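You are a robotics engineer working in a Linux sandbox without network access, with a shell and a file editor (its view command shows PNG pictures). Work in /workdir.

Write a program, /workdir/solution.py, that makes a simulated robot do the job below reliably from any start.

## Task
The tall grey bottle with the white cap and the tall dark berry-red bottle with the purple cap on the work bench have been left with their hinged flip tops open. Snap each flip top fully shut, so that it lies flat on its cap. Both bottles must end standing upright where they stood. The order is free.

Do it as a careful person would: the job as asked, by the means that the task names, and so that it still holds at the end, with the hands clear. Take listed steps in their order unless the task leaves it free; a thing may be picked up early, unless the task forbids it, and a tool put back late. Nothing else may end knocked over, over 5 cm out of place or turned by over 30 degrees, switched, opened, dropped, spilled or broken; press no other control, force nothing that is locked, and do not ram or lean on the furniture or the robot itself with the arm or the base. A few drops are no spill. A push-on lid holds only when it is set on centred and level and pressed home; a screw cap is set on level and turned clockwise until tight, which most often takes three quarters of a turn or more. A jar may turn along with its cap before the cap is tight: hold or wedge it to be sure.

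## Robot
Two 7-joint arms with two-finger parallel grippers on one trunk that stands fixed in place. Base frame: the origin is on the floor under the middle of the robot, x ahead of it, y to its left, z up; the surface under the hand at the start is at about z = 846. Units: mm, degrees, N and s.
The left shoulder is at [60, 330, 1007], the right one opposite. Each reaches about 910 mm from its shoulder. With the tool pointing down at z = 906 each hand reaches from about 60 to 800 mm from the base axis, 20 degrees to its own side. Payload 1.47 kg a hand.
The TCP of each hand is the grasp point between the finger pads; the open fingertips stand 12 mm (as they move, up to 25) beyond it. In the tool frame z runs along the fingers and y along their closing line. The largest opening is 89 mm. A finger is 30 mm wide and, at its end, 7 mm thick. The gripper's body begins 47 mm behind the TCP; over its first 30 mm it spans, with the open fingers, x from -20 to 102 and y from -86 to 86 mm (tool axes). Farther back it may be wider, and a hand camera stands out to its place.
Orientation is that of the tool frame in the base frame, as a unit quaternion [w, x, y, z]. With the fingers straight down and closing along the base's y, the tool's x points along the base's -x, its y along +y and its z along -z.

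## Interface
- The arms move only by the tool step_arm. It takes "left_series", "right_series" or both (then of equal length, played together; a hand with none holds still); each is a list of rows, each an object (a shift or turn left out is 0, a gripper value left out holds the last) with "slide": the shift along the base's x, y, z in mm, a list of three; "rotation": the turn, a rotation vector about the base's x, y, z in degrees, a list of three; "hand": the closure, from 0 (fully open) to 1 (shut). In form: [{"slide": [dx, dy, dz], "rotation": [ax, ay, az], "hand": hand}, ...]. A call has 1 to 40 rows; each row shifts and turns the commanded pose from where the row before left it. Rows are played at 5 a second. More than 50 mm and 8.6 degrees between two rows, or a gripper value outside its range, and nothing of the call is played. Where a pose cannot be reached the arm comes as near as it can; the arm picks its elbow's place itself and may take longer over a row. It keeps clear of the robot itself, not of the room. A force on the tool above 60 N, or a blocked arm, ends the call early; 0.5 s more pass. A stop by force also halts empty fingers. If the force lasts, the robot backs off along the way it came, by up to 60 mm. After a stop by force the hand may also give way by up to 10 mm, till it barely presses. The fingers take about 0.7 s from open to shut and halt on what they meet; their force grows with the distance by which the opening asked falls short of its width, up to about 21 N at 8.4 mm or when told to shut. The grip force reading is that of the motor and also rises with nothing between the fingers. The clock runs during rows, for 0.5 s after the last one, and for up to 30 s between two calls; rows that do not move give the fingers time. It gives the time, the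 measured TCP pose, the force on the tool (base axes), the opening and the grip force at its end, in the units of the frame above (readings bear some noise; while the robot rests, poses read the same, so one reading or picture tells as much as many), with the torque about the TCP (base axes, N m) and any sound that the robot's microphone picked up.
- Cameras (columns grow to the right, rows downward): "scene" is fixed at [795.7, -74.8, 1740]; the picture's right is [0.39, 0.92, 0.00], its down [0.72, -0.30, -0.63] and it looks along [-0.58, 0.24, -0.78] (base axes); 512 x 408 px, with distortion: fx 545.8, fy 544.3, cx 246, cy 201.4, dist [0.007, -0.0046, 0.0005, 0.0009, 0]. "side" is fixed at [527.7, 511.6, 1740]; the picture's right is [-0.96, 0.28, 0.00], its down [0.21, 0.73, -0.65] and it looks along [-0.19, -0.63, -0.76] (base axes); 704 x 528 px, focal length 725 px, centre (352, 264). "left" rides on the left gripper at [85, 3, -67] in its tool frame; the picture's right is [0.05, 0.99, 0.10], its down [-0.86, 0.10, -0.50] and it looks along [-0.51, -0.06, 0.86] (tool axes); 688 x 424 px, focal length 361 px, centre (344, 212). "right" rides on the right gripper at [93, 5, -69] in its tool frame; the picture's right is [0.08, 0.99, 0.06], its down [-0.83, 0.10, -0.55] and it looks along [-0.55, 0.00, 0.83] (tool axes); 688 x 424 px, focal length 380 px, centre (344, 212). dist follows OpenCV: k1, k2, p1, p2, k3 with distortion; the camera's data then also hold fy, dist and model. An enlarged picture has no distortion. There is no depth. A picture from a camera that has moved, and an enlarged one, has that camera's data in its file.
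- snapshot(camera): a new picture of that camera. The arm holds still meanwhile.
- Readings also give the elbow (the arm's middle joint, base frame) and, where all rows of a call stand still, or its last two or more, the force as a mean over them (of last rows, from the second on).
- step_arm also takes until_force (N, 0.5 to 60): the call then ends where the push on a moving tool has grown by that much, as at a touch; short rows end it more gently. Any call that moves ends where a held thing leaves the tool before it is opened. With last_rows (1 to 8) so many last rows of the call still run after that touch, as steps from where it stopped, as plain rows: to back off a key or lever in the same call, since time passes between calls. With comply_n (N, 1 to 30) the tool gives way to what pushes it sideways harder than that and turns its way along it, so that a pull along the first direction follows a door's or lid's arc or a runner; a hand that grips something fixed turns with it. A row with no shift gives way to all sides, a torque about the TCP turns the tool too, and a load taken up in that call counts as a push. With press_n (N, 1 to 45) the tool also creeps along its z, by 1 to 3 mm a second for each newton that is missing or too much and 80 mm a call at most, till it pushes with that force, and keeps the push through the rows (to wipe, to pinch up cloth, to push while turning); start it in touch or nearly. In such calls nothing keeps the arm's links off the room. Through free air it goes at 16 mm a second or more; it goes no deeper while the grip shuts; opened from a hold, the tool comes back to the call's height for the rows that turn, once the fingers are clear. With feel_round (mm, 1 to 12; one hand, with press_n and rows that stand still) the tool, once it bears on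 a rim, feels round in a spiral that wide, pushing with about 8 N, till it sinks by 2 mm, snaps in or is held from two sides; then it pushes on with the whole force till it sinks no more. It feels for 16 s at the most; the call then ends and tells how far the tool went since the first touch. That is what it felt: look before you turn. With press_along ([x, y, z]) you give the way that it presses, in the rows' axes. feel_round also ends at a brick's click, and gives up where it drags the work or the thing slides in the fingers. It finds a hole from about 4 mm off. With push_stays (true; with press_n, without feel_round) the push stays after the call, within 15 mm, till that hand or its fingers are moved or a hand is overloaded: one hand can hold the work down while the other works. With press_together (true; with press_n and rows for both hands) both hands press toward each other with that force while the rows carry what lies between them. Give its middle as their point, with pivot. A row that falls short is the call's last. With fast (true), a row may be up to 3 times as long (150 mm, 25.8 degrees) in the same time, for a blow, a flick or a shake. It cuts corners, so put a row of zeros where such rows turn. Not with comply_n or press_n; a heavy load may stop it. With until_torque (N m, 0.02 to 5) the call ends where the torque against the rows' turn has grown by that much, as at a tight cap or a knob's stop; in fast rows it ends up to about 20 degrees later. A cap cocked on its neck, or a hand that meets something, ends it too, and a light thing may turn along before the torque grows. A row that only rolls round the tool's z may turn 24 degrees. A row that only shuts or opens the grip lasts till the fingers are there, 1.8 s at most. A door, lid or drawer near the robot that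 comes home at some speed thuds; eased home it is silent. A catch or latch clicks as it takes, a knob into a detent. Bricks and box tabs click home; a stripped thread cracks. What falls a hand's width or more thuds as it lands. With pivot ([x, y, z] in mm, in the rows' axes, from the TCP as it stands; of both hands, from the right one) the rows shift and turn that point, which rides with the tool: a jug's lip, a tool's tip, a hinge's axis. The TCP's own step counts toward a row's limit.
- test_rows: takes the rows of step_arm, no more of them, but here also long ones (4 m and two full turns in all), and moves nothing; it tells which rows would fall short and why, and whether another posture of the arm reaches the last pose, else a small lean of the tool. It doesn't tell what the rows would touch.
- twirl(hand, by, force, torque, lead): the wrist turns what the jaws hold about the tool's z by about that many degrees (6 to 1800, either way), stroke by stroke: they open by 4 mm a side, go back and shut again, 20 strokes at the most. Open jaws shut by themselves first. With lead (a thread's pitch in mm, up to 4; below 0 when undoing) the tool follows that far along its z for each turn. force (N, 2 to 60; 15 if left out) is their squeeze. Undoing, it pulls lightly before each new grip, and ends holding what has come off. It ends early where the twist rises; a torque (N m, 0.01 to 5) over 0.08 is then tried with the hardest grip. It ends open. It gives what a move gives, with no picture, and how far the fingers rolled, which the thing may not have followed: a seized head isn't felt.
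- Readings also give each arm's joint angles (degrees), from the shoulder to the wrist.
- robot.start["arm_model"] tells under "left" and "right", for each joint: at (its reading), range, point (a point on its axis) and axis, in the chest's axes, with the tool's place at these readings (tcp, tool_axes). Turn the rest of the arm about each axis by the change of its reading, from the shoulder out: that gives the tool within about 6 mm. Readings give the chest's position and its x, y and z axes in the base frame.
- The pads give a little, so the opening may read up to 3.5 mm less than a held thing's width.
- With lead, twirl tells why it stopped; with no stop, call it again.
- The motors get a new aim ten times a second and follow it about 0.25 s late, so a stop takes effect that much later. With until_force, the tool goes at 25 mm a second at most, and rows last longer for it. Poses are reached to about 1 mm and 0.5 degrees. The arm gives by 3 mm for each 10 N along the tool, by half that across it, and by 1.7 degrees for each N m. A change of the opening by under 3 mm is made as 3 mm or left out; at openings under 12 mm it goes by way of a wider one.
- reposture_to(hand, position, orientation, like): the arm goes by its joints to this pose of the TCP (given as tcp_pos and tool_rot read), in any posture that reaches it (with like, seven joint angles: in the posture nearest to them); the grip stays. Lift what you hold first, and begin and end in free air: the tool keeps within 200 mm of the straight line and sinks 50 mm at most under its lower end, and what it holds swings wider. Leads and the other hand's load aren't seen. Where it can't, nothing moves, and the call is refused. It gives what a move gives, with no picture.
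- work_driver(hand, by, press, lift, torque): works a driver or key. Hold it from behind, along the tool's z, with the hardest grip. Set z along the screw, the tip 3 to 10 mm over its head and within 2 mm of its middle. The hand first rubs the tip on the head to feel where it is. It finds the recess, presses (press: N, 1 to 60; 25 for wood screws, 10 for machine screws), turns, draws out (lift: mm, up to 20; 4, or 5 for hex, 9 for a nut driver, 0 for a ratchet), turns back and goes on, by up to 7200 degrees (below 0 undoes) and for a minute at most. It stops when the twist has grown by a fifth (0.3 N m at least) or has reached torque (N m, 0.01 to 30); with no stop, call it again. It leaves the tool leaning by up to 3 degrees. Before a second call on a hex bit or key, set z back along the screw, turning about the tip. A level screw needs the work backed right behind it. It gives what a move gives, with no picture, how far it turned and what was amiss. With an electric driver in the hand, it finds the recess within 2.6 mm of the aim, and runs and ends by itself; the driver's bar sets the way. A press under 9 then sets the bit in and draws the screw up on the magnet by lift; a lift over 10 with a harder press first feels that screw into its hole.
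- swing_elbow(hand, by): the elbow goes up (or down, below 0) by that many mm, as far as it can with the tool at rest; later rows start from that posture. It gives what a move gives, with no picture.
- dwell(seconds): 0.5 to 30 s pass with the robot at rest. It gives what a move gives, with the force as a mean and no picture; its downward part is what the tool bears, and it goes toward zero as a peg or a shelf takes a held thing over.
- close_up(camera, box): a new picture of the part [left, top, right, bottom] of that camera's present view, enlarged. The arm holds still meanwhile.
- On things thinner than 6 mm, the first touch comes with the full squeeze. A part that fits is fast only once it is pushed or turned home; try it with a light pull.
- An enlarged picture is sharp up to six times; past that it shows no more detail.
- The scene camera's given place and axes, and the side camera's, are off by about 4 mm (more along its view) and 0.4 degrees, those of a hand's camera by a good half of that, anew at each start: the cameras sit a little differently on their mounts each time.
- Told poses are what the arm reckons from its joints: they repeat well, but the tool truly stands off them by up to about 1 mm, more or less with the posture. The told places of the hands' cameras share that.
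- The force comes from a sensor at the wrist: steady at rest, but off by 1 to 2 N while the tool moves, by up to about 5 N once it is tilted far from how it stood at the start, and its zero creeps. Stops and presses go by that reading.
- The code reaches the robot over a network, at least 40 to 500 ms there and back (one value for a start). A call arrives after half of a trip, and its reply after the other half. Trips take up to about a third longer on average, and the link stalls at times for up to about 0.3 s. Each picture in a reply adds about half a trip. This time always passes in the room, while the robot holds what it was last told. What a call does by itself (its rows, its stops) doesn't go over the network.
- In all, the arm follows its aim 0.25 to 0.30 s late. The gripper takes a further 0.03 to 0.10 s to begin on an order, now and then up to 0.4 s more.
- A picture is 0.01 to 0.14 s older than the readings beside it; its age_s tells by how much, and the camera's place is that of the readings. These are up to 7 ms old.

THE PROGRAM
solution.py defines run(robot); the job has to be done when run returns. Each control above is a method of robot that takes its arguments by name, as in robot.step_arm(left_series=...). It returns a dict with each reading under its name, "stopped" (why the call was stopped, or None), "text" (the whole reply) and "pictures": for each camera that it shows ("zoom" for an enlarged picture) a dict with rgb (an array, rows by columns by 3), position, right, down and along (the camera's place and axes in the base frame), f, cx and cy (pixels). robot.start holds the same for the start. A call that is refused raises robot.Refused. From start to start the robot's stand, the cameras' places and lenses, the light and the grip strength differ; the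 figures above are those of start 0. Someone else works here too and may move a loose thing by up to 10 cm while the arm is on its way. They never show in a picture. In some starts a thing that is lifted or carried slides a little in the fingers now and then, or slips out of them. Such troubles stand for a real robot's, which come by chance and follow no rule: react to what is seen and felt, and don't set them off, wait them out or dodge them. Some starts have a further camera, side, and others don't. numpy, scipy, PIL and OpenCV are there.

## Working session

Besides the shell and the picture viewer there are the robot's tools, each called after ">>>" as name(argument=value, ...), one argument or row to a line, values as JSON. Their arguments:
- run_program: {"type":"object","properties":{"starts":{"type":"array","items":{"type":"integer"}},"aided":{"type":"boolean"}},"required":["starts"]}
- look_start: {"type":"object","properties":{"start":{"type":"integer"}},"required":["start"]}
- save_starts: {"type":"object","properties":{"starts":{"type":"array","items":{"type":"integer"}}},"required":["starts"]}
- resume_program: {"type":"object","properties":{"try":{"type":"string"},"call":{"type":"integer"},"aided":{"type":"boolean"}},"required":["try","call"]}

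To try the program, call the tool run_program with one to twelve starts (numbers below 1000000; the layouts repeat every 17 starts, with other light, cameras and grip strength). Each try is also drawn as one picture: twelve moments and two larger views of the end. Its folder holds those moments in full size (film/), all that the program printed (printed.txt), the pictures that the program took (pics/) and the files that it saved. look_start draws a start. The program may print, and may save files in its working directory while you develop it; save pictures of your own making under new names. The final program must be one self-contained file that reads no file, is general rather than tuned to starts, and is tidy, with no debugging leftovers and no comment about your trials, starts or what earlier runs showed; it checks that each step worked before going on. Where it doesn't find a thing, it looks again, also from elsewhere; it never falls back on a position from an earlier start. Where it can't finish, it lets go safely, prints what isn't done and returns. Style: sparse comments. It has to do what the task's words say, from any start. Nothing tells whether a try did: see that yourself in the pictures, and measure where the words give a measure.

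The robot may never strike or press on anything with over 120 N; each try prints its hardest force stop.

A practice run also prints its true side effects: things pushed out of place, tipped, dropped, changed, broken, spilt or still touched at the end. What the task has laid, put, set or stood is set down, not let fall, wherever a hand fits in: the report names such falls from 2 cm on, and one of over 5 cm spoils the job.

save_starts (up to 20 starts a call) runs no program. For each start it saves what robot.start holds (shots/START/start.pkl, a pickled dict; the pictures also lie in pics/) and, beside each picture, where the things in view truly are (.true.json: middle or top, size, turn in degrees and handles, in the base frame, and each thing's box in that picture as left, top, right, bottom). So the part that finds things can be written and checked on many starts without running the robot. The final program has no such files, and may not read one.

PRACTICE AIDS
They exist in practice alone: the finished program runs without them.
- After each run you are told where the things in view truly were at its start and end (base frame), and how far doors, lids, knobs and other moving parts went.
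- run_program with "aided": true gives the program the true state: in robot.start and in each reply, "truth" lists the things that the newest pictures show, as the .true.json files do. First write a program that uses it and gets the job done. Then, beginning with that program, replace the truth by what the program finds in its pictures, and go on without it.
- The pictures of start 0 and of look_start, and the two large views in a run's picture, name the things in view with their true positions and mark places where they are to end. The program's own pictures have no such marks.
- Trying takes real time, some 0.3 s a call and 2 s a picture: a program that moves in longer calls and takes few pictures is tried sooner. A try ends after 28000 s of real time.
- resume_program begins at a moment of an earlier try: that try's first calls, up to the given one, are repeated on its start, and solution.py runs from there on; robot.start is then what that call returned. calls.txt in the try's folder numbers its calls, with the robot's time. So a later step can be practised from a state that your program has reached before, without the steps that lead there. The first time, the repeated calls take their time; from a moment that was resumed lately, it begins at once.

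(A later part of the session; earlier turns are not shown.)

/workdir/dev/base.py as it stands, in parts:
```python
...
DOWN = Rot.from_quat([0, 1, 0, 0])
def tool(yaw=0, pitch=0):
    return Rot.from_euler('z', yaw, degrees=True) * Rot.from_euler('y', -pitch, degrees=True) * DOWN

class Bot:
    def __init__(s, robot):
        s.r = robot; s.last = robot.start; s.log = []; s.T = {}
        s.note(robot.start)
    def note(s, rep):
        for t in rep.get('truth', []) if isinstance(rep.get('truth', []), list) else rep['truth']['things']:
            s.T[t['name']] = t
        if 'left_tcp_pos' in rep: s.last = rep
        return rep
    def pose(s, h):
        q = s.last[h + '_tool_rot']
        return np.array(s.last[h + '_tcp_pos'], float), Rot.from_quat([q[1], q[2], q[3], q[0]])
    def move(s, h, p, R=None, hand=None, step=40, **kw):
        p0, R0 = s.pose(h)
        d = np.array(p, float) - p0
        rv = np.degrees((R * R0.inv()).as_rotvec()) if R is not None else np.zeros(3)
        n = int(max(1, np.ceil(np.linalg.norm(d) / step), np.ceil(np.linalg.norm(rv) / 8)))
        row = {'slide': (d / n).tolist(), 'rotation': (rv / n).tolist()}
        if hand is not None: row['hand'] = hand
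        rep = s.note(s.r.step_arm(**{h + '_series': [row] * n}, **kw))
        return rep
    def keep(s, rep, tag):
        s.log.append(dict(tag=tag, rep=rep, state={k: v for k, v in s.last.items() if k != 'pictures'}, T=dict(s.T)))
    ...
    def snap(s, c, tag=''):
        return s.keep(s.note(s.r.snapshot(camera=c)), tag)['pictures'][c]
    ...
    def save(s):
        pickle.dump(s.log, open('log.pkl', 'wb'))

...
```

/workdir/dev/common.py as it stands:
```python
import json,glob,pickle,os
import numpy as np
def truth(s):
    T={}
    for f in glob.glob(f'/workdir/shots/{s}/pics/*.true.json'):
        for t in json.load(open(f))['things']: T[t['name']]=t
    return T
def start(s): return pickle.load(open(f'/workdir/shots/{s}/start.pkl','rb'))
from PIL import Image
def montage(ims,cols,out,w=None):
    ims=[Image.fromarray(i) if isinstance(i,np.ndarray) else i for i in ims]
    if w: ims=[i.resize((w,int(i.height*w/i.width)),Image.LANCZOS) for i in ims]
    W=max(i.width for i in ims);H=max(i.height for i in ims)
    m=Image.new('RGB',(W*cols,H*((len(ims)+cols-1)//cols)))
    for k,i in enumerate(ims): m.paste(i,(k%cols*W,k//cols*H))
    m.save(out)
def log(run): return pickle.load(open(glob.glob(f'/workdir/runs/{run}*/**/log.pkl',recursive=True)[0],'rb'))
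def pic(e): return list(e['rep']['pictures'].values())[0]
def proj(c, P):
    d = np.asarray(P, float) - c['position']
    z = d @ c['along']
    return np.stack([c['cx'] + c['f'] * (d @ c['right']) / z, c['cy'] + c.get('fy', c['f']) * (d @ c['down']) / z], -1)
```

```bash
cd /workdir; python3 - <<'E'
s=open('dev/base.py').read()
s=s.replace("        s.note(robot.start)\n","        s.note(robot.start)\n        s.cmd = {h: s.pose(h) for h in ('left', 'right')}\n")
s=s.replace("p0, R0 = s.pose(h)\n        d =","p0, R0 = s.cmd[h]\n        d =")
s=s.replace("[row] * n}, **kw))\n","[row] * n}, **kw))\n        s.cmd[h] = s.pose(h) if rep['stopped'] or any('out of reach' in k for k in rep) else (np.array(p, float), R0 if R is None else R)\n")
open('dev/base.py','w').write(s)
E
cat dev/base.py > solution.py; cat >> solution.py <<'E'

def hgt(a):
    a = np.radians(a)
    return 0.5 + 28 * np.sin(a) + 8.5 * np.cos(a)

def run(robot):
    b = Bot(robot)
    out = open('out.txt', 'w')
    try:
        for h, o, n in [('right', 'left', 'conditioner'), ('left', 'right', 'shampoo')]:
            b.move(o, [320, 350 if o == 'left' else -350, 1250], DOWN)
            b.move(h, [420, 140 if h == 'left' else -100, 1220], DOWN)
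            b.snap(h)
            t = b.T[n + ' bottle']; f = b.T[n + ' flip top']
            top = np.array(t['centre'][:2] + [t['foot_top_z'][1]])
            yaw = t['yaw'] - 90
            u = np.array([np.cos(np.radians(yaw)), np.sin(np.radians(yaw)), 0]); Z = np.array([0, 0, 1.])
            R = tool(np.clip(yaw, -40, 70) if h == 'left' else np.clip(yaw, -70, 40))
            p0 = np.array(f['pivot'])
            def rp(tag, rep):
                f = b.T[n + ' flip top']; t = b.T[n + ' bottle']
                d = np.array(rep[h + '_tcp_pos']) - top
                lean = np.degrees(b.pose(h)[1].apply(Z) @ u)
                print(n[:4], tag, 'u %.1f w %.1f lean %.1f' % (d @ u, d[2], lean), rep[h + '_force'], rep[h + '_wrist_torque'], (rep['stopped'] or '')[:17], f['now'], 'shift %.0f' % ((f['pivot'] - p0) @ u), t['tilt'], [(k, v) for k, v in rep.items() if not k.startswith(('left_', 'right_', 'chest', 'truth', 'pict', 'text', 'time', 'stop', h + ' joints'))], file=out, flush=True)
                return rep
            a = f['now']
            s = -14.4 + 28 * np.cos(np.radians(a)) - 8.5 * np.sin(np.radians(a)) + 2
            b.move(h, top + s * u + 70 * Z, R, hand=1)
            rp('above', b.move(h, top + (s - 2) * u + (25 + hgt(a) + 2) * Z, R, step=3))
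            while a > 12:
                s += np.radians(8) * hgt(a - 4); a -= 8
                rp('arc %d' % a, b.move(h, top + s * u + (25 + hgt(max(a, 8))) * Z, R, step=2))
            b.move(h, top + s * u + 42 * Z, R, step=2)
            b.move(h, top + 19 * u + 42 * Z, R, step=3)
            for w in np.arange(37, 16, -1.5):
                rep = rp('press %.1f' % w, b.move(h, top + 19 * u + w * Z, R, step=1))
                if 'heard' in rep or rep[h + '_force'][2] > 52: break
            rp('up', b.move(h, top + 19 * u + 45 * Z, R, step=3))
            b.move(h, top + [-100, 0, 70], R)
    finally:
        b.save()
E
```

```text
(no output)
```

>>> run_program(
  starts=[2,4],
  aided=true,
)

```text
start 2: the program ran to its end; ended at 86 s after 62 calls; force stops 0; side effects: none; picture: runs/005_start2/film.png
truly, at the start (base frame, mm): shampoo flip top middle [561.0, 118.0, 1089.0], turned to 76.3 degrees (shut 0.0, open 150.0); conditioner flip top middle [567.0, -118.0, 1084.0], turned to 65.0 degrees (shut 0.0, open 150.0); conditioner bottle middle [579.0, -116.0, 956.0], turned 99.0 degrees; shampoo bottle middle [574.0, 126.0, 958.0], turned 121.0 degrees
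truly, at the end (base frame, mm): shampoo flip top middle [573.0, 125.0, 1080.0], turned to 7.3 degrees (shut 0.0, open 150.0); conditioner flip top middle [579.0, -116.0, 1075.0], turned to 7.3 degrees (shut 0.0, open 150.0); shampoo bottle middle [574.0, 126.0, 958.0], turned 121.0 degrees; conditioner bottle middle [579.0, -116.0, 956.0], turned 99.0 degrees; lid middle [766.0, 68.0, 912.0], turned -138.0 degrees; wooden spatula middle [718.0, 189.0, 845.0], turned -135.0 degrees; bath salt jar middle [766.0, 68.0, 880.0], turned -138.0 degrees; nail tip holder middle [733.0, -38.0, 855.0], turned -118.0 degrees; face steamer switch middle [824.0, 138.0, 878.0], turned to -12.0 degrees (shut -12.0, open 12.0)
truly, parts that move: shampoo flip top turns from 0 (shut) to 150 (open) degrees: 76.3 at the start, 5.8 to 76.3 on the way, 7.3 at the end; conditioner flip top turns from 0 (shut) to 150 (open) degrees: 65 at the start, 5.8 to 65 on the way, 7.3 at the end; nail lamp start button slides from 0 (shut) to 2 (open) mm: -0 at the start, -0 to -0 on the way, -0 at the end; roller set lid turns from 0 (shut) to 105 (open) degrees: -0 at the start, -0 to -0 on the way, -0 at the end; roller set switch turns from -12 (shut) to 12 (open) degrees: -12 at the start, -12 to -12 on the way, -12 at the end; face steamer switch turns from -12 (shut) to 12 (open) degrees: -12 at the start, -12 to -12 on the way, -12 at the end; wax warmer dial turns from 0 (shut) to 180 (open) degrees: 0 at the start, 0 to 0 on the way, 0 at the end

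start 4: the program ran to its end; ended at 69 s after 53 calls; force stops 0; side effects: none; picture: runs/005_start4/film.png
truly, at the start (base frame, mm): shampoo flip top middle [512.0, 137.0, 1103.0], turned to 56.6 degrees (shut 0.0, open 150.0); conditioner flip top middle [538.0, -97.0, 1099.0], turned to 69.7 degrees (shut 0.0, open 150.0); conditioner bottle middle [552.0, -99.0, 971.0], turned 83.0 degrees; shampoo bottle middle [521.0, 133.0, 973.0], turned 67.0 degrees
truly, at the end (base frame, mm): shampoo flip top middle [521.0, 133.0, 1093.0], turned to -0.0 degrees (shut 0.0, open 150.0); conditioner flip top middle [552.0, -99.0, 1088.0], turned to -0.0 degrees (shut 0.0, open 150.0); shampoo bottle middle [521.0, 133.0, 973.0], turned 67.0 degrees; conditioner bottle middle [552.0, -99.0, 971.0], turned 83.0 degrees; lid middle [733.0, 113.0, 926.0], turned -120.0 degrees; wooden spatula middle [663.0, 250.0, 859.0], turned -89.0 degrees; bath salt jar middle [733.0, 113.0, 894.0], turned -120.0 degrees; face steamer switch middle [778.0, 188.0, 893.0], turned to -12.0 degrees (shut -12.0, open 12.0)
truly, parts that move: shampoo flip top turns from 0 (shut) to 150 (open) degrees: 56.6 at the start, -0 to 56.6 on the way, -0 at the end; conditioner flip top turns from 0 (shut) to 150 (open) degrees: 69.7 at the start, -0 to 69.7 on the way, -0 at the end; nail lamp start button slides from 0 (shut) to 2 (open) mm: -0 at the start, -0 to -0 on the way, -0 at the end; roller set switch turns from -12 (shut) to 12 (open) degrees: -12 at the start, -12 to -12 on the way, -12 at the end; face steamer switch turns from -12 (shut) to 12 (open) degrees: -12 at the start, -12 to -12 on the way, -12 at the end; roller set lid turns from 0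 (shut) to 105 (open) degrees: -0 at the start, -0 to -0 on the way, -0 at the end
```

```bash
cd /workdir; grep -hv arc runs/005*/out.txt
```

```text
cond above u -10.0 w 56.7 lean 0.2 [0.3, -0.2, -0.2] [0.03, 0.05, 0.0]  65.0 shift 0 0 []
cond press 37.0 u 19.5 w 37.4 lean 0.2 [0.5, -0.2, 0.8] [0.05, 0.02, 0.0]  8.8 shift 0 0 []
cond press 35.5 u 19.5 w 36.6 lean 0.2 [0.4, -0.1, 2.0] [0.04, -0.01, 0.0]  7.2 shift 0 0 []
cond press 34.0 u 19.6 w 36.5 lean 0.3 [0.7, -0.1, 3.8] [0.05, 0.01, 0.0]  7.1 shift 0 0 []
cond press 32.5 u 19.6 w 36.4 lean 0.3 [0.0, -0.2, 6.5] [0.02, 0.04, 0.0]  6.9 shift 0 0 []
cond press 31.0 u 19.6 w 36.3 lean 0.3 [0.0, -0.2, 7.8] [0.02, 0.05, 0.0]  6.9 shift 0 0 []
cond press 29.5 u 19.6 w 36.3 lean 0.5 [0.0, -0.6, 10.3] [0.07, 0.07, 0.01]  6.7 shift 0 0 []
cond press 28.0 u 19.6 w 36.2 lean 0.6 [0.2, -0.1, 11.7] [0.02, 0.09, -0.01]  6.6 shift 0 0 []
cond press 26.5 u 19.6 w 36.1 lean 0.7 [0.1, -0.3, 14.4] [0.04, 0.11, 0.0]  6.5 shift 0 0 []
cond press 25.0 u 19.4 w 36.0 lean 0.8 [0.2, -0.4, 15.5] [0.05, 0.14, 0.0]  6.4 shift 0 0 []
cond press 23.5 u 19.5 w 35.9 lean 0.9 [-0.5, -0.6, 18.1] [0.02, 0.14, 0.0]  6.2 shift 0 0 []
cond press 22.0 u 19.6 w 35.9 lean 0.9 [-0.3, -0.6, 19.0] [0.02, 0.18, 0.0]  6.2 shift 0 0 []
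cond press 20.5 u 19.6 w 36.0 lean 1.1 [-0.6, -0.6, 21.1] [0.01, 0.15, 0.01]  6.0 shift 0 0 []
cond press 19.0 u 19.7 w 36.0 lean 1.3 [-0.2, -0.8, 23.0] [0.03, 0.23, 0.01]  5.9 shift 1 0 []
cond press 17.5 u 19.4 w 35.9 lean 1.3 [-0.3, -1.5, 24.6] [0.02, 0.2, 0.01]  5.8 shift 0 0 []
cond up u 19.0 w 45.0 lean 0.2 [0.1, -0.2, -0.4] [0.03, 0.01, -0.01]  7.3 shift 0 0 []
sham above u -15.6 w 55.9 lean -0.2 [0.1, 0.0, 0.1] [0.01, 0.01, 0.0]  76.3 shift 0 0 []
sham press 37.0 u 19.5 w 37.7 lean -0.1 [0.6, 0.3, 2.0] [-0.01, 0.03, 0.0]  7.2 shift -1 0 []
sham press 35.5 u 19.6 w 37.6 lean -0.1 [0.5, 0.5, 4.0] [-0.04, 0.05, -0.01]  7.1 shift -1 0 []
sham press 34.0 u 19.6 w 37.5 lean -0.1 [0.6, 0.6, 6.3] [-0.06, 0.1, 0.0]  7.0 shift -1 0 []
sham press 32.5 u 19.6 w 37.4 lean -0.0 [0.4, 0.5, 7.8] [-0.06, 0.11, 0.01]  6.9 shift -1 0 []
sham press 31.0 u 19.6 w 37.3 lean -0.1 [0.1, 0.5, 10.3] [-0.05, 0.1, 0.01]  6.7 shift -1 0 []
sham press 29.5 u 19.6 w 37.3 lean 0.0 [-0.1, 0.8, 11.7] [-0.08, 0.13, 0.01]  6.6 shift -1 0 []
sham press 28.0 u 19.7 w 37.2 lean 0.1 [-0.4, 0.9, 14.4] [-0.08, 0.16, 0.0]  6.5 shift 0 0 []
sham press 26.5 u 20.3 w 37.1 lean 0.1 [-0.5, 0.8, 16.0] [-0.05, 0.16, 0.0]  6.4 shift 0 0 []
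sham press 25.0 u 20.8 w 37.1 lean 0.2 [-0.7, 0.8, 18.4] [-0.05, 0.15, -0.01]  6.2 shift 0 0 []
sham press 23.5 u 20.6 w 37.0 lean 0.3 [-0.8, 1.4, 19.8] [-0.03, 0.16, -0.02]  6.2 shift 0 0 []
sham press 22.0 u 20.8 w 36.8 lean 0.3 [-0.7, 0.8, 21.7] [-0.05, 0.2, -0.01]  6.1 shift 1 0 []
sham press 20.5 u 20.7 w 36.8 lean 0.4 [-0.8, 1.8, 23.0] [-0.08, 0.21, -0.03]  6.0 shift 0 0 []
sham press 19.0 u 20.7 w 36.7 lean 0.3 [-0.9, 1.9, 25.4] [-0.08, 0.23, -0.03]  5.8 shift 0 0 []
sham press 17.5 u 20.5 w 36.6 lean 0.4 [-1.1, 1.4, 26.7] [0.0, 0.21, -0.03]  5.8 shift 0 0 []
sham up u 19.5 w 43.8 lean -0.2 [0.0, 0.0, 0.0] [0.01, 0.0, -0.01]  7.3 shift 0 0 []
cond above u -12.3 w 56.2 lean -0.2 [0.1, 0.1, -0.3] [-0.02, 0.02, 0.0]  69.7 shift 0 0 []
cond press 37.0 u 19.3 w 37.3 lean -0.2 [0.0, -0.1, 0.8] [0.08, 0.01, 0.01]  7.1 shift 0 0 []
cond press 35.5 u 19.5 w 37.0 lean -0.1 [0.4, -0.1, 3.4] [0.05, 0.04, 0.0]  6.6 shift 0 0 []
cond press 34.0 u 19.5 w 36.8 lean 0.0 [0.5, 0.0, 4.8] [0.05, 0.05, 0.0]  6.3 shift 0 0 []
cond press 32.5 u 19.4 w 36.4 lean -0.0 [0.5, 0.0, 7.4] [0.04, 0.07, 0.0]  5.8 shift 0 0 []
cond press 31.0 u 19.1 w 36.2 lean 0.2 [1.2, -0.8, 8.7] [0.05, 0.04, 0.02]  5.7 shift 0 0 []
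cond press 29.5 u 19.4 w 36.1 lean 0.2 [0.8, -0.2, 9.5] [0.08, 0.05, 0.01]  5.3 shift 0 0 []
cond press 28.0 u 19.4 w 35.9 lean 0.3 [1.7, -0.9, 12.3] [0.07, 0.09, 0.02]  4.8 shift 0 0 []
cond press 26.5 u 19.7 w 35.9 lean 0.4 [1.7, -0.9, 13.7] [0.07, 0.09, 0.02]  4.5 shift 0 0 []
cond press 25.0 u 20.1 w 34.0 lean 0.3 [2.1, -0.9, 14.5] [0.07, 0.19, 0.02]  0.1 shift 0 0 [('heard', 'click')]
cond up u 19.3 w 44.3 lean -0.1 [-0.3, 0.3, -0.1] [-0.04, -0.03, 0.01]  -0.0 shift 0 0 []
sham above u -5.7 w 55.6 lean -0.2 [-0.4, 0.4, 0.3] [-0.06, -0.05, -0.01]  56.6 shift 0 0 []
sham press 37.0 u 19.3 w 37.6 lean -0.1 [-0.3, 0.1, 1.5] [-0.07, -0.08, -0.01]  7.2 shift -0 0 []
sham press 35.5 u 19.4 w 37.4 lean -0.1 [0.0, 0.2, 3.8] [-0.05, -0.06, -0.01]  6.9 shift 0 0 []
sham press 34.0 u 19.7 w 37.2 lean 0.0 [-0.8, 0.7, 7.2] [-0.03, -0.03, 0.0]  6.4 shift 0 0 []
sham press 32.5 u 19.4 w 37.2 lean 0.4 [0.7, -0.2, 8.9] [0.0, -0.03, -0.01]  6.3 shift 0 0 []
sham press 31.0 u 19.5 w 37.0 lean 0.4 [-0.5, 0.9, 10.1] [0.01, 0.0, -0.02]  6.1 shift 0 0 []
sham press 29.5 u 19.7 w 36.7 lean 0.5 [-0.3, 1.1, 13.0] [0.01, 0.05, -0.02]  5.7 shift 0 0 []
sham press 28.0 u 19.5 w 36.8 lean 0.5 [0.4, 0.6, 14.7] [0.03, 0.02, -0.02]  5.6 shift 0 0 []
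sham press 26.5 u 19.5 w 36.7 lean 0.7 [0.7, 0.6, 17.4] [0.03, 0.02, -0.02]  5.2 shift 0 0 []
sham press 25.0 u 19.5 w 36.5 lean 0.8 [0.6, 0.8, 19.0] [0.03, 0.04, -0.01]  5.0 shift 0 0 []
sham press 23.5 u 19.5 w 36.2 lean 0.9 [0.1, 1.1, 22.1] [0.04, 0.07, -0.01]  4.6 shift 0 0 []
sham press 22.0 u 19.9 w 35.2 lean 0.9 [1.0, 0.7, 22.0] [0.06, 0.09, -0.01]  2.2 shift 0 0 []
sham press 20.5 u 20.2 w 34.5 lean 0.8 [0.5, 1.1, 23.4] [0.09, 0.15, -0.02]  0.4 shift 0 0 [('heard', 'click')]
sham up u 18.9 w 43.9 lean 0.1 [-0.4, 0.2, 0.7] [-0.04, -0.05, 0.0]  -0.0 shift 0 0 []
```

```bash
cd /workdir; cat dev/base.py > solution.py; cat >> solution.py <<'E'

def run(robot):
    b = Bot(robot)
    out = open('out.txt', 'w')
    rng = np.random.default_rng(int(robot.start['left_tcp_pos'][0] * 10))
    Z = np.array([0, 0, 1.])
    try:
        for h, o, n in [('right', 'left', 'conditioner'), ('left', 'right', 'shampoo')]:
            sg = 1 if h == 'left' else -1
            b.move(o, [320, -sg * 350, 1250], DOWN)
            b.move(h, [360, 160 if h == 'left' else -120, 1250], DOWN)
            b.snap(h, 'survey')
            def get():
                t = b.T[n + ' bottle']
                return np.array(t['centre'][:2] + [t['foot_top_z'][1]])
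            top = get()
            for vy, back, up, pitch in [(10, 90, 70, 30), (75, 50, 70, 15), (140, 10, 65, 0)]:
                d = np.array([np.cos(np.radians(sg * vy)), np.sin(np.radians(sg * vy)), 0])
                rep = b.move(h, top - back * d + up * Z, tool(sg * vy, pitch))
                b.snap(h, n + ' view')
                print(n[:4], 'view', vy, get() - top, [v for k, v in rep.items() if 'reach' in k], file=out)
            t = b.T[n + ' bottle']; f = b.T[n + ' flip top']
            true = get()
            err = rng.choice([-3.5, 3.5], 3)
            top = true + err
            yaw = t['yaw'] - 90 + rng.choice([-8, 8])
            a = f['now'] + rng.choice([-6, 6])
            u = np.array([np.cos(np.radians(yaw)), np.sin(np.radians(yaw)), 0]); v = np.cross(Z, u)
            print(n[:4], 'yaw', yaw, 'a', a, f['now'], 'err u %.1f v %.1f w %.1f' % (err @ u, err @ v, err[2]), file=out)
            ty = yaw if sg * yaw > -10 else yaw + sg * 180
            R = tool(ty)
            p0 = np.array(f['pivot'])
            def rp(tag, rep):
                f = b.T[n + ' flip top']; t = b.T[n + ' bottle']
                d = np.array(rep[h + '_tcp_pos']) - true
                print('  ', tag, 'u %.1f w %.1f' % (d @ u, d[2]), rep[h + '_force'], rep[h + '_grip_width'], (rep['stopped'] or '')[:17], f['now'], (f['pivot'] - p0), t['tilt'], t['yaw'], [(k, v) for k, v in rep.items() if not k.startswith(('left_', 'right_', 'chest', 'truth', 'pict', 'text', 'time', 'stop', h + ' joints'))] or '', file=out, flush=True)
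                return rep
            hinge = top - 14.4 * u + 0.5 * Z
            end = hinge + 8 * u + (6 + 24.7) * Z
            def at(l):
                Q = Rot.from_rotvec(-np.radians(l) * v)
                return hinge + Q.apply(end - hinge), Q * R
            L = a - 40
            p, Q = at(L)
            b.move(h, top - 20 * u + 75 * Z, tool(sg * 80), hand=0.2)
            b.move(h, p + 45 * Z, Q, hand=0.2)
            b.snap(h, n + ' hover')
            b.move(h, p, Q, step=10)
            b.move(h, p, Q, hand=0.45)
            rp('pinch', b.move(h, p, Q, hand=0.66))
            for l in np.linspace(L, 0, 3)[1:]:
                rep = b.move(h, *at(l), step=2)
            rp('turned', rep)
            rp('open', b.move(h, end, R, hand=0.3))
            b.move(h, end + 35 * Z, R, step=10)
            b.snap(h, n + ' half')
            b.move(h, end + 35 * Z, R, hand=1)
            b.move(h, top + 57 * Z - 2 * u, R, step=5)
            rp('push', b.move(h, top + 42 * Z + 12 * u, R, step=2))
            rp('touch', b.move(h, top + 22 * Z + 18 * u, R, step=1, until_force=4))
            z = b.pose(h)[0][2]
            b.move(h, b.pose(h)[0] + 5 * Z, R, step=2)
            q = top + 18 * u; q[2] = z + 5
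            b.move(h, q, R, step=3)
            for w in np.arange(8, 50, 4):
                rep = b.move(h, q - (5 + w) * Z, R, step=2)
                if 'heard' in rep or rep[h + '_force'][2] > 52: break
            rp('press %.1f' % w, rep)
            rp('up', b.move(h, q + 5 * Z, R, step=3))
            b.move(h, top + 70 * Z, R, hand=0)
            d = np.array([np.cos(np.radians(sg * 75)), np.sin(np.radians(sg * 75)), 0])
            b.move(h, top - 50 * d + 70 * Z, tool(sg * 75, 15))
            b.snap(h, n + ' shut')
            b.move(h, [360, sg * 200, 1230], DOWN)
    finally:
        b.save()
E
cd dev; python3 -c "
from common import *
for s in range(20):
    print(s,[(c,p['rgb'].shape[1],round(p['f']),p.get('model'),p.get('dist',[0])[0]) for c,p in start(s)['pictures'].items()])" | sed 's/np.float64//g' | head -8
```

```text
0 [('scene', 512, 546, 'radial', (0.007)), ('right', 688, 380, None, 0), ('left', 688, 361, None, 0), ('side', 704, 725, None, 0)]
1 [('scene', 512, 548, 'radial', (-0.0387)), ('right', 688, 405, None, 0), ('left', 688, 408, None, 0), ('side', 704, 725, None, 0)]
2 [('scene', 512, 559, 'radial', (0.0218)), ('right', 688, 386, None, 0), ('left', 688, 412, None, 0), ('side', 704, 725, None, 0)]
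3 [('scene', 512, 542, 'radial', (0.0135)), ('right', 688, 355, None, 0), ('left', 688, 360, None, 0), ('side', 704, 725, None, 0)]
4 [('scene', 512, 553, 'radial', (0.0133)), ('right', 688, 351, None, 0), ('left', 688, 386, None, 0), ('side', 704, 725, None, 0)]
5 [('scene', 512, 576, 'radial', (-0.0417)), ('right', 688, 336, None, 0), ('left', 688, 400, None, 0), ('side', 704, 725, None, 0)]
6 [('scene', 512, 542, 'radial', (-0.0332)), ('right', 688, 346, None, 0), ('left', 688, 414, None, 0), ('side', 704, 725, None, 0)]
7 [('scene', 512, 533, 'radial', (-0.0257)), ('right', 688, 350, None, 0), ('left', 688, 398, None, 0), ('side', 704, 725, None, 0)]
```

>>> run_program(
  starts=[0,1,2,3,6,12],
  aided=true,
)

```text
start 0: the program ran to its end; ended at 106 s after 74 calls; force stops 0; side effects: none; picture: runs/006_start0/film.png
truly, at the start (base frame, mm): shampoo flip top middle [458.0, 206.0, 1092.0], turned to 70.1 degrees (shut 0.0, open 150.0); conditioner flip top middle [510.0, -55.0, 1087.0], turned to 75.3 degrees (shut 0.0, open 150.0); conditioner bottle middle [517.0, -41.0, 959.0], turned 155.0 degrees; shampoo bottle middle [469.0, 197.0, 961.0], turned 49.0 degrees
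truly, at the end (base frame, mm): shampoo flip top middle [469.0, 198.0, 1081.0], turned to -0.0 degrees (shut 0.0, open 150.0); conditioner flip top middle [518.0, -42.0, 1076.0], turned to -0.0 degrees (shut 0.0, open 150.0); shampoo bottle middle [469.0, 199.0, 961.0], turned 49.0 degrees; conditioner bottle middle [518.0, -42.0, 959.0], turned 154.0 degrees
truly, parts that move: shampoo flip top turns from 0 (shut) to 150 (open) degrees: 70.1 at the start, 0 to 70.1 on the way, -0 at the end; conditioner flip top turns from 0 (shut) to 150 (open) degrees: 75.3 at the start, -0 to 75.3 on the way, -0 at the end; nail lamp start button slides from 0 (shut) to 2 (open) mm: -0 at the start, -0 to -0 on the way, -0 at the end; face steamer switch turns from -12 (shut) to 12 (open) degrees: -12 at the start, -12 to -12 on the way, -12 at the end; roller set lid turns from 0 (shut) to 105 (open) degrees: -0 at the start, -0 to -0 on the way, -0 at the end; roller set switch turns from -12 (shut) to 12 (open) degrees: -12 at the start, -12 to -12 on the way, -12 at the end; wax warmer dial turns from 0 (shut) to 180 (open) degrees: 0 at the start, 0 to 0 on the way, 0 at the end

start 1: the program ran to its end; ended at 144 s after 76 calls; force stops 0; side effects: none; picture: runs/006_start1/film.png
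truly, at the start (base frame, mm): shampoo flip top middle [514.0, 146.0, 1089.0], turned to 69.6 degrees (shut 0.0, open 150.0); conditioner flip top middle [531.0, -60.0, 1084.0], turned to 70.9 degrees (shut 0.0, open 150.0); conditioner bottle middle [539.0, -72.0, 956.0], turned 37.0 degrees; shampoo bottle middle [527.0, 150.0, 959.0], turned 108.0 degrees
truly, at the end (base frame, mm): shampoo flip top middle [532.0, 132.0, 1079.0], turned to -0.0 degrees (shut 0.0, open 150.0); conditioner flip top middle [522.0, -75.0, 1081.0], turned to 34.0 degrees (shut 0.0, open 150.0); shampoo bottle middle [532.0, 132.0, 959.0], turned 108.0 degrees; conditioner bottle middle [525.0, -79.0, 956.0], turned 39.0 degrees
truly, parts that move: shampoo flip top turns from 0 (shut) to 150 (open) degrees: 69.6 at the start, -0 to 69.6 on the way, -0 at the end; conditioner flip top turns from 0 (shut) to 150 (open) degrees: 70.9 at the start, 31.9 to 70.9 on the way, 34 at the end; nail lamp start button slides from 0 (shut) to 2 (open) mm: -0 at the start, -0 to -0 on the way, -0 at the end; face steamer switch turns from -12 (shut) to 12 (open) degrees: -12 at the start, -12 to -12 on the way, -12 at the end; roller set lid turns from 0 (shut) to 105 (open) degrees: -0 at the start, -0 to -0 on the way, -0 at the end; roller set switch turns from -12 (shut) to 12 (open) degrees: -12 at the start, -12 to -12 on the way, -12 at the end; wax warmer dial turns from 0 (shut) to 180 (open) degrees: 0 at the start, 0 to 0 on the way, 0 at the end

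start 2: the program ran to its end; ended at 130 s after 84 calls; force stops 0; side effects: none; picture: runs/006_start2/film.png
truly, at the start (base frame, mm): shampoo flip top middle [561.0, 118.0, 1089.0], turned to 76.3 degrees (shut 0.0, open 150.0); conditioner flip top middle [567.0, -118.0, 1084.0], turned to 65.0 degrees (shut 0.0, open 150.0); conditioner bottle middle [579.0, -116.0, 956.0], turned 99.0 degrees; shampoo bottle middle [574.0, 126.0, 958.0], turned 121.0 degrees
truly, at the end (base frame, mm): shampoo flip top middle [573.0, 128.0, 1079.0], turned to -0.0 degrees (shut 0.0, open 150.0); conditioner flip top middle [574.0, -133.0, 1075.0], turned to 7.3 degrees (shut 0.0, open 150.0); shampoo bottle middle [573.0, 128.0, 958.0], turned 121.0 degrees
truly, parts that move: shampoo flip top turns from 0 (shut) to 150 (open) degrees: 76.3 at the start, -0 to 76.3 on the way, -0 at the end; conditioner flip top turns from 0 (shut) to 150 (open) degrees: 65 at the start, 7.2 to 65 on the way, 7.3 at the end; nail lamp start button slides from 0 (shut) to 2 (open) mm: -0 at the start, -0 to -0 on the way, -0 at the end; face steamer switch turns from -12 (shut) to 12 (open) degrees: -12 at the start, -12 to -12 on the way, -12 at the end; roller set lid turns from 0 (shut) to 105 (open) degrees: -0 at the start, -0 to -0 on the way, -0 at the end; roller set switch turns from -12 (shut) to 12 (open) degrees: -12 at the start, -12 to -12 on the way, -12 at the end; wax warmer dial turns from 0 (shut) to 180 (open) degrees: 0 at the start, 0 to 0 on the way, 0 at the end

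start 3: the program crashed; ended at 83 s after 58 calls; force stops 0; side effects: none; picture: runs/006_start3/film.png
truly, at the start (base frame, mm): shampoo flip top middle [575.0, 74.0, 1103.0], turned to 65.0 degrees (shut 0.0, open 150.0); conditioner flip top middle [566.0, -157.0, 1098.0], turned to 55.2 degrees (shut 0.0, open 150.0); conditioner bottle middle [575.0, -160.0, 970.0], turned 71.0 degrees
truly, at the end (base frame, mm): shampoo flip top middle [575.0, 74.0, 1103.0], turned to 65.0 degrees (shut 0.0, open 150.0); conditioner flip top middle [558.0, -159.0, 1097.0], turned to 47.9 degrees (shut 0.0, open 150.0); shampoo bottle middle [582.0, 85.0, 973.0], turned 146.0 degrees; conditioner bottle middle [566.0, -162.0, 970.0], turned 71.0 degrees; lid middle [781.0, 42.0, 926.0], turned -49.0 degrees; bath salt jar middle [781.0, 42.0, 894.0], turned -49.0 degrees; nail tip holder middle [738.0, -49.0, 869.0], turned -73.0 degrees; wooden spatula middle [775.0, 203.0, 859.0], turned -40.0 degrees; face steamer switch middle [840.0, 106.0, 892.0], turned to -12.0 degrees (shut -12.0, open 12.0); steamer mask middle [922.0, 94.0, 1021.0], turned -93.0 degrees
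truly, parts that move: shampoo flip top turns from 0 (shut) to 150 (open) degrees: 65 at the start, 65 to 65 on the way, 65 at the end; conditioner flip top turns from 0 (shut) to 150 (open) degrees: 55.2 at the start, 47.9 to 55.2 on the way, 47.9 at the end; nail lamp start button slides from 0 (shut) to 2 (open) mm: -0 at the start, -0 to -0 on the way, -0 at the end; face steamer switch turns from -12 (shut) to 12 (open) degrees: -12 at the start, -12 to -12 on the way, -12 at the end; roller set switch turns from -12 (shut) to 12 (open) degrees: -12 at the start, -12 to -12 on the way, -12 at the end; roller set lid turns from 0 (shut) to 105 (open) degrees: -0 at the start, -0 to -0 on the way, -0 at the end
Traceback (most recent call last):
  File "solution.py", line 97, in run
    rep = b.move(h, *at(l), step=2)
  File "solution.py", line 29, in move
    rep = s.note(s.r.step_arm(**{h + '_series': [row] * n}, **kw))
                 ~~~~~~~~~~~~^^^^^^^^^^^^^^^^^^^^^^^^^^^^^^^^^^^^
Refused: the rows must be a list of 1 to 40 entries

start 6: the program ran to its end; ended at 117 s after 83 calls; force stops 0; side effects: none; picture: runs/006_start6/film.png
truly, at the start (base frame, mm): shampoo flip top middle [498.0, 133.0, 1104.0], turned to 65.0 degrees (shut 0.0, open 150.0); conditioner flip top middle [485.0, -131.0, 1099.0], turned to 65.0 degrees (shut 0.0, open 150.0); conditioner bottle middle [497.0, -130.0, 971.0], turned 95.0 degrees; shampoo bottle middle [505.0, 123.0, 974.0], turned 39.0 degrees
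truly, at the end (base frame, mm): shampoo flip top middle [502.0, 119.0, 1094.0], turned to -0.0 degrees (shut 0.0, open 150.0); conditioner flip top middle [486.0, -146.0, 1097.0], turned to 37.7 degrees (shut 0.0, open 150.0); shampoo bottle middle [502.0, 119.0, 974.0], turned 39.0 degrees; conditioner bottle middle [492.0, -146.0, 971.0], turned 95.0 degrees
truly, parts that move: shampoo flip top turns from 0 (shut) to 150 (open) degrees: 65 at the start, -0 to 65 on the way, -0 at the end; conditioner flip top turns from 0 (shut) to 150 (open) degrees: 65 at the start, 37.7 to 65 on the way, 37.7 at the end; nail lamp start button slides from 0 (shut) to 2 (open) mm: -0 at the start, -0 to -0 on the way, -0 at the end; face steamer switch turns from -12 (shut) to 12 (open) degrees: -12 at the start, -12 to -12 on the way, -12 at the end; roller set switch turns from -12 (shut) to 12 (open) degrees: -12 at the start, -12 to -12 on the way, -12 at the end; roller set lid turns from 0 (shut) to 105 (open) degrees: -0 at the start, -0 to -0 on the way, -0 at the end; wax warmer dial turns from 0 (shut) to 180 (open) degrees: 0 at the start, 0 to 0 on the way, 0 at the end

start 12: the program ran to its end; ended at 99 s after 69 calls; force stops 0; side effects: none; picture: runs/006_start12/film.png
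truly, at the start (base frame, mm): shampoo flip top middle [544.0, 159.0, 1099.0], turned to 61.1 degrees (shut 0.0, open 150.0); conditioner flip top middle [570.0, -79.0, 1094.0], turned to 65.0 degrees (shut 0.0, open 150.0); shampoo bottle middle [553.0, 165.0, 968.0], turned 123.0 degrees; conditioner bottle middle [576.0, -68.0, 966.0], turned 152.0 degrees
truly, at the end (base frame, mm): shampoo flip top middle [549.0, 171.0, 1089.0], turned to -0.0 degrees (shut 0.0, open 150.0); conditioner flip top middle [573.0, -66.0, 1084.0], turned to -0.0 degrees (shut 0.0, open 150.0); shampoo bottle middle [549.0, 171.0, 968.0], turned 122.0 degrees; conditioner bottle middle [573.0, -66.0, 966.0], turned 151.0 degrees
truly, parts that move: shampoo flip top turns from 0 (shut) to 150 (open) degrees: 61.1 at the start, -0 to 61.1 on the way, -0 at the end; conditioner flip top turns from 0 (shut) to 150 (open) degrees: 65 at the start, -0 to 65 on the way, -0 at the end; nail lamp start button slides from 0 (shut) to 2 (open) mm: -0 at the start, -0 to -0 on the way, -0 at the end; face steamer switch turns from -12 (shut) to 12 (open) degrees: -12 at the start, -12 to -12 on the way, -12 at the end; roller set switch turns from -12 (shut) to 12 (open) degrees: -12 at the start, -12 to -12 on the way, -12 at the end; roller set lid turns from 0 (shut) to 105 (open) degrees: -0 at the start, -0 to -0 on the way, -0 at the end; wax warmer dial turns from 0 (shut) to 180 (open) degrees: 0 at the start, 0 to 0 on the way, 0 at the end
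```

```bash
cd /workdir; tail -n 40 runs/006*/out.txt
```

```text
==> runs/006_start0/out.txt <==
cond view 10 [0. 0. 0.] []
cond view 75 [0. 0. 0.] []
cond view 140 [0. 0. 0.] []
cond yaw 73.0 a 69.3 75.3 err u -2.3 v -4.4 w -3.5
   pinch u -25.2 w 27.3 [-1.1, -0.5, 2.0] 35.9  75.3 [ 5. -1.  0.] 1 155.0 
   turned u -9.4 w 28.6 [-1.0, -0.1, 2.2] 35.7  49.0 [5. 2. 1.] 1 154.0 
   open u -9.6 w 27.4 [-0.3, -0.3, 0.0] 62.4  49.0 [ 0. -1.  0.] 0 154.0 
   push u 9.2 w 38.2 [-0.2, 0.0, 0.0] 0.0  8.9 [0. 0. 0.] 0 154.0 
   touch u 9.4 w 37.2 [-0.1, 0.1, 1.0] 0.0 stopped in row 5  7.2 [1. 1. 0.] 0 154.0 
   press 28.0 u 16.6 w 33.8 [-0.9, 0.2, 31.9] 0.0  -0.0 [0. 1. 0.] 0 154.0 [('heard', 'click')]
   up u 15.2 w 46.0 [-0.6, 0.0, 0.0] 0.0  -0.0 [0. 1. 0.] 0 154.0 
sham view 10 [0. 0. 0.] []
sham view 75 [0. 0. 0.] []
sham view 140 [0. 0. 0.] []
sham yaw -49.0 a 76.1 70.1 err u -4.9 v -0.3 w -3.5
   pinch u -31.7 w 25.5 [0.3, -0.3, 0.3] 35.9  70.1 [2. 1. 0.] 1 49.0 
   turned u -11.8 w 27.9 [-0.6, -0.1, 3.2] 35.7  25.2 [1. 0. 0.] 0 49.0 
   open u -11.0 w 26.6 [0.2, -0.4, 0.0] 62.4  25.1 [0. 1. 0.] 0 49.0 
   push u 7.3 w 37.5 [0.2, -0.4, 0.2] 0.0  7.6 [0. 1. 0.] 0 49.0 
   touch u 7.7 w 37.2 [0.2, -0.4, 0.8] 0.0 stopped in row 4  7.2 [0. 1. 0.] 0 49.0 
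   press 28.0 u 15.8 w 33.4 [-0.4, -1.7, 35.7] 0.0  0.0 [2. 0. 0.] 1 49.0 [('heard', 'click')]
   up u 12.5 w 45.9 [0.2, -0.4, 0.1] 0.0  -0.0 [0. 1. 0.] 0 49.0 

==> runs/006_start1/out.txt <==
cond view 10 [0. 0. 0.] []
cond view 75 [0. 0. 0.] []
cond view 140 [0. 0. 0.] []
cond yaw -45.0 a 76.9 70.9 err u 0.0 v 4.9 w 3.5
   pinch u -26.9 w 32.5 [-0.2, -0.1, 0.0] 36.0  70.7 [1. 1. 0.] 0 37.0 
   turned u -6.2 w 35.2 [-0.2, 0.1, 1.8] 36.0  35.2 [0. 3. 2.] 5 39.0 
   open u -6.6 w 34.1 [-0.3, 0.3, -0.3] 62.3  35.2 [-10.  -5.   1.] 1 38.0 
   push u 11.7 w 44.1 [0.1, 0.1, -0.1] 0.0  35.2 [-15.  -7.   0.] 0 38.0 
   touch u 17.9 w 23.6 [0.3, 0.2, 0.1] 0.0  31.9 [-15.  -7.   0.] 0 38.0 
   press 48.0 u 17.7 w -26.9 [0.1, -0.1, 0.4] 0.0  31.9 [-24.   3.   0.] 3 38.0 
   up u 18.2 w 31.0 [0.1, 0.1, 0.1] 0.0  31.9 [-15.  -7.   0.] 0 39.0 
sham view 10 [0. 0. 0.] []
sham view 75 [0. 0. 0.] []
sham view 140 [0. 0. 0.] []
sham yaw 26.0 a 75.6 69.6 err u 1.6 v -4.7 w -3.5
   pinch u -23.1 w 26.2 [-1.2, 0.0, -1.1] 36.0  69.6 [ 2. -5.  1.] 1 108.0 
   turned u -3.8 w 27.5 [-0.6, 0.6, 2.6] 36.0  35.3 [ 5. -3.  1.] 4 108.0 
   open u -3.7 w 26.8 [-0.2, -0.5, 0.1] 62.6  35.3 [  4. -18.   0.] 0 108.0 
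   push u 15.1 w 37.3 [-0.2, -0.5, 0.6] 0.0  10.9 [  4. -18.   0.] 0 108.0 
   touch u 15.5 w 35.7 [-0.4, -0.1, 1.4] 0.0 stopped in row 6  7.1 [  5. -19.   0.] 0 108.0 
   press 16.0 u 20.8 w 32.6 [1.1, 0.9, 18.5] 0.0  -0.0 [  4. -18.   0.] 0 108.0 [('heard', 'click')]
   up u 19.0 w 44.8 [0.1, -0.4, 0.1] 0.0  -0.0 [  5. -18.   0.] 0 108.0 

==> runs/006_start12/out.txt <==
cond view 10 [0. 0. 0.] []
cond view 75 [0. 0. 0.] ['row 9 (row 9: the arm is stretched; short by 7.0 mm and 5.0 degrees)']
cond view 140 [0. 0. 0.] ['row 1 (row 1: the arm is stretched; short by 2.0 mm and 3.0 degrees)']
cond yaw 54.0 a 59.0 65.0 err u -4.9 v 0.8 w -3.5
   pinch u -21.9 w 29.3 [0.5, -0.4, 2.0] 36.0  64.9 [-2.  1.  0.] 1 152.0 
   turned u -11.1 w 30.3 [1.0, -0.6, 3.8] 36.0  47.0 [0. 2. 0.] 1 151.0 
   open u -11.3 w 27.9 [0.1, 0.0, -0.1] 61.7  45.7 [-3.  2.  0.] 0 151.0 
   push u 6.1 w 38.4 [0.0, 0.0, 0.2] 0.0  10.1 [-3.  2.  0.] 0 151.0 
   touch u 7.4 w 36.6 [0.1, 0.1, 1.3] 0.0 stopped in row 6  7.2 [-3.  2.  0.] 0 151.0 
   press 28.0 u 13.3 w 33.3 [1.5, 0.5, 30.8] 0.0  0.6 [-3.  2.  0.] 0 151.0 [('heard', 'click')]
   up u 12.8 w 46.4 [0.0, -0.1, 0.1] 0.0  -0.0 [-3.  2.  0.] 0 151.0 
sham view 10 [0. 0. 0.] []
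sham view 75 [0. 0. 0.] []
sham view 140 [0. 0. 0.] []
sham yaw 25.0 a 67.1 61.1 err u 1.7 v -4.7 w -3.5
   pinch u -19.5 w 28.2 [0.1, 1.4, -2.8] 36.0  60.4 [ 1. -2.  0.] 1 123.0 
   turned u -4.4 w 28.5 [0.4, -0.6, 1.4] 36.0  35.3 [ 4. -2.  1.] 3 122.0 
   open u -4.4 w 27.5 [0.0, -0.1, -0.2] 61.7  35.2 [-6.  4.  0.] 1 122.0 
   push u 14.3 w 38.0 [0.6, -0.3, 0.5] 0.0  8.1 [-4.  6.  0.] 0 122.0 
   touch u 15.3 w 37.2 [-0.1, -0.2, 1.2] 0.0 stopped in row 5  6.7 [-3.  6.  0.] 0 122.0 
   press 8.0 u 20.2 w 34.6 [0.9, 0.5, 8.3] 0.0  0.2 [-5.  5.  0.] 0 122.0 [('heard', 'click')]
   up u 19.6 w 46.5 [0.3, -0.1, -0.3] 0.0  -0.0 [-4.  6.  0.] 0 122.0 

==> runs/006_start2/out.txt <==
cond view 10 [0. 0. 0.] []
cond view 75 [0. 0. 0.] []
cond view 140 [0. 0. 0.] []
cond yaw 17.0 a 71.0 65.0 err u 2.3 v -4.4 w -3.5
   pinch u -21.5 w 27.1 [-1.4, -1.2, 0.1] 35.9  64.8 [ 3. -6.  1.] 2 99.0 
   turned u -5.0 w 28.4 [-0.2, -0.3, 0.7] 35.9  36.4 [ 4. -6.  2.] 4 99.0 
   open u -4.2 w 27.3 [-0.1, -0.3, 0.1] 61.6  36.2 [ -9. -18.   0.] 1 99.0 
   push u 13.9 w 38.4 [0.0, -0.5, 0.0] 0.0  11.1 [ -5. -18.   0.] 0 99.0 
   touch u 15.2 w 36.5 [-0.5, -0.1, 1.1] 0.0 stopped in row 6  7.2 [ -4. -18.   0.] 0 99.0 
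   press 48.0 u 19.7 w -12.4 [0.4, 0.0, 0.0] 0.0  7.3 [ -9. -19.   0.] 1 99.0 
   up u 20.0 w 45.9 [0.0, -0.3, 0.0] 0.0  7.3 [ -5. -18.   0.] 0 99.0 
sham view 10 [0. 0. 0.] []
sham view 75 [0. 0. 0.] []
sham view 140 [0. 0. 0.] []
sham yaw 23.0 a 70.3 76.3 err u -4.6 v -1.9 w -3.5
   pinch u -27.1 w 26.9 [0.6, -0.6, -0.2] 35.9  76.2 [-1.  1.  0.] 0 121.0 
   turned u -10.9 w 30.5 [-0.1, -1.3, 6.5] 35.9  52.7 [3. 0. 1.] 1 121.0 
   open u -10.7 w 30.4 [0.3, -0.3, 0.3] 62.0  52.6 [-4.  2.  0.] 1 121.0 
   push u 8.4 w 37.7 [0.1, 0.2, 0.6] 0.0  7.3 [-2.  2.  0.] 0 121.0 
   touch u 8.4 w 37.7 [-0.2, 0.3, 1.0] 0.0 stopped in row 5  7.3 [-2.  3.  0.] 0 121.0 
   press 48.0 u 16.9 w 35.3 [-0.3, 0.7, 3.5] 0.0 stopped in row 24 1.4 [2. 2. 0.] 1 121.0 
   up u 13.8 w 46.3 [0.1, 0.0, 0.0] 0.0  -0.0 [-2.  2.  0.] 0 121.0 [('heard', 'click')]

==> runs/006_start3/out.txt <==
cond view 10 [0. 0. 0.] []
cond view 75 [0. 0. 0.] []
cond view 140 [0. 0. 0.] []
cond yaw -11.0 a 49.2 55.2 err u 4.1 v -2.8 w 3.5
   pinch u -7.3 w 35.6 [0.4, 0.3, 0.1] 36.0  55.1 [-1. -5.  1.] 1 71.0 
   turned u -2.3 w 34.4 [0.2, -0.1, 0.2] 36.0  47.9 [-1. -4.  1.] 2 71.0 
   open u -2.4 w 34.3 [0.0, -0.1, 0.1] 62.0  47.9 [-7. -2.  1.] 1 71.0 
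   push u 15.6 w 44.5 [-0.3, 0.1, 0.2] 0.0  47.9 [-9. -1.  0.] 0 71.0 
   touch u 21.6 w 23.9 [0.0, 0.2, 0.3] 0.0  47.9 [-9. -1.  0.] 0 71.0 
   press 48.0 u 21.7 w -26.3 [0.5, 0.2, 0.1] 0.0  47.9 [-13.   0.   0.] 1 71.0 
   up u 21.3 w 31.7 [0.1, 0.0, 0.3] 0.0  47.9 [-9. -1.  0.] 0 71.0 
sham view 10 [0. 0. 0.] []
sham view 75 [0. 0. 0.] ['row 1 (row 1: joint 7 at its end (1 is at the shoulder); short by 7.0 mm and 6.0 degrees)']
sham view 140 [0. 0. 0.] ['row 1 (row 1: joint 7 at its end (1 is at the shoulder); short by 6.0 mm and 8.0 degrees)']
sham yaw 64.0 a 59.0 65.0 err u 4.7 v -1.6 w 3.5
   pinch u -52.6 w 68.6 [-0.5, -1.4, 0.1] 30.1  65.0 [0. 0. 0.] 0 146.0 [('left hand out of reach, approached as far as the arm can', 'row 1 (row 1: joint 7 at its end (1 is at the shoulder); short by 13.0 mm and 8.0 degrees)')]

==> runs/006_start6/out.txt <==
cond view 10 [0. 0. 0.] []
cond view 75 [0. 0. 0.] []
cond view 140 [0. 0. 0.] []
cond yaw 13.0 a 71.0 65.0 err u 2.6 v -4.2 w 3.5
   pinch u -21.7 w 34.7 [0.5, 0.7, 0.3] 36.0  64.9 [ 2. -6.  1.] 1 95.0 
   turned u -4.4 w 35.1 [0.1, 0.1, 0.1] 36.0  37.8 [ 1. -6.  1.] 3 95.0 
   open u -4.9 w 35.1 [0.0, -0.2, 0.3] 62.4  37.7 [ -5. -16.   0.] 0 95.0 
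   push u 13.2 w 45.9 [0.0, -0.1, 0.2] 0.0  37.7 [ -5. -16.   0.] 0 95.0 
   touch u 19.8 w 25.0 [0.1, -0.2, 0.3] 0.0  37.7 [ -5. -16.   0.] 0 95.0 
   press 48.0 u 20.8 w -23.5 [0.2, 0.1, 0.7] 0.0  37.7 [-11. -17.   0.] 1 95.0 
   up u 20.3 w 33.9 [0.0, -0.2, 0.0] 0.0  37.7 [ -5. -16.   0.] 0 95.0 
sham view 10 [0. 0. 0.] []
sham view 75 [0. 0. 0.] []
sham view 140 [0. 0. 0.] []
sham yaw -43.0 a 71.0 65.0 err u -0.2 v -4.9 w -3.5
   pinch u -24.8 w 27.7 [0.2, 0.2, 2.6] 36.0  65.0 [-4. -5.  1.] 1 39.0 
   turned u -7.4 w 28.5 [0.0, 0.0, 1.7] 35.6  34.4 [-2. -6.  0.] 1 39.0 
   open u -7.9 w 27.2 [-0.1, -0.3, 0.3] 62.8  34.1 [-4. -5.  0.] 0 39.0 
   push u 11.3 w 38.1 [0.0, 0.1, 0.3] 0.0  9.4 [-4. -5.  0.] 0 39.0 
   touch u 11.9 w 37.2 [-0.2, -0.1, 0.9] 0.0 stopped in row 5  7.3 [-4. -5.  0.] 0 39.0 
   press 44.0 u 19.5 w 33.6 [-2.0, -0.1, 54.5] 0.0  -0.0 [-2. -6.  0.] 0 39.0 [('heard', 'click')]
   up u 16.9 w 46.5 [-0.2, -0.1, 0.0] 0.0  -0.0 [-3. -5.  0.] 0 39.0 
```

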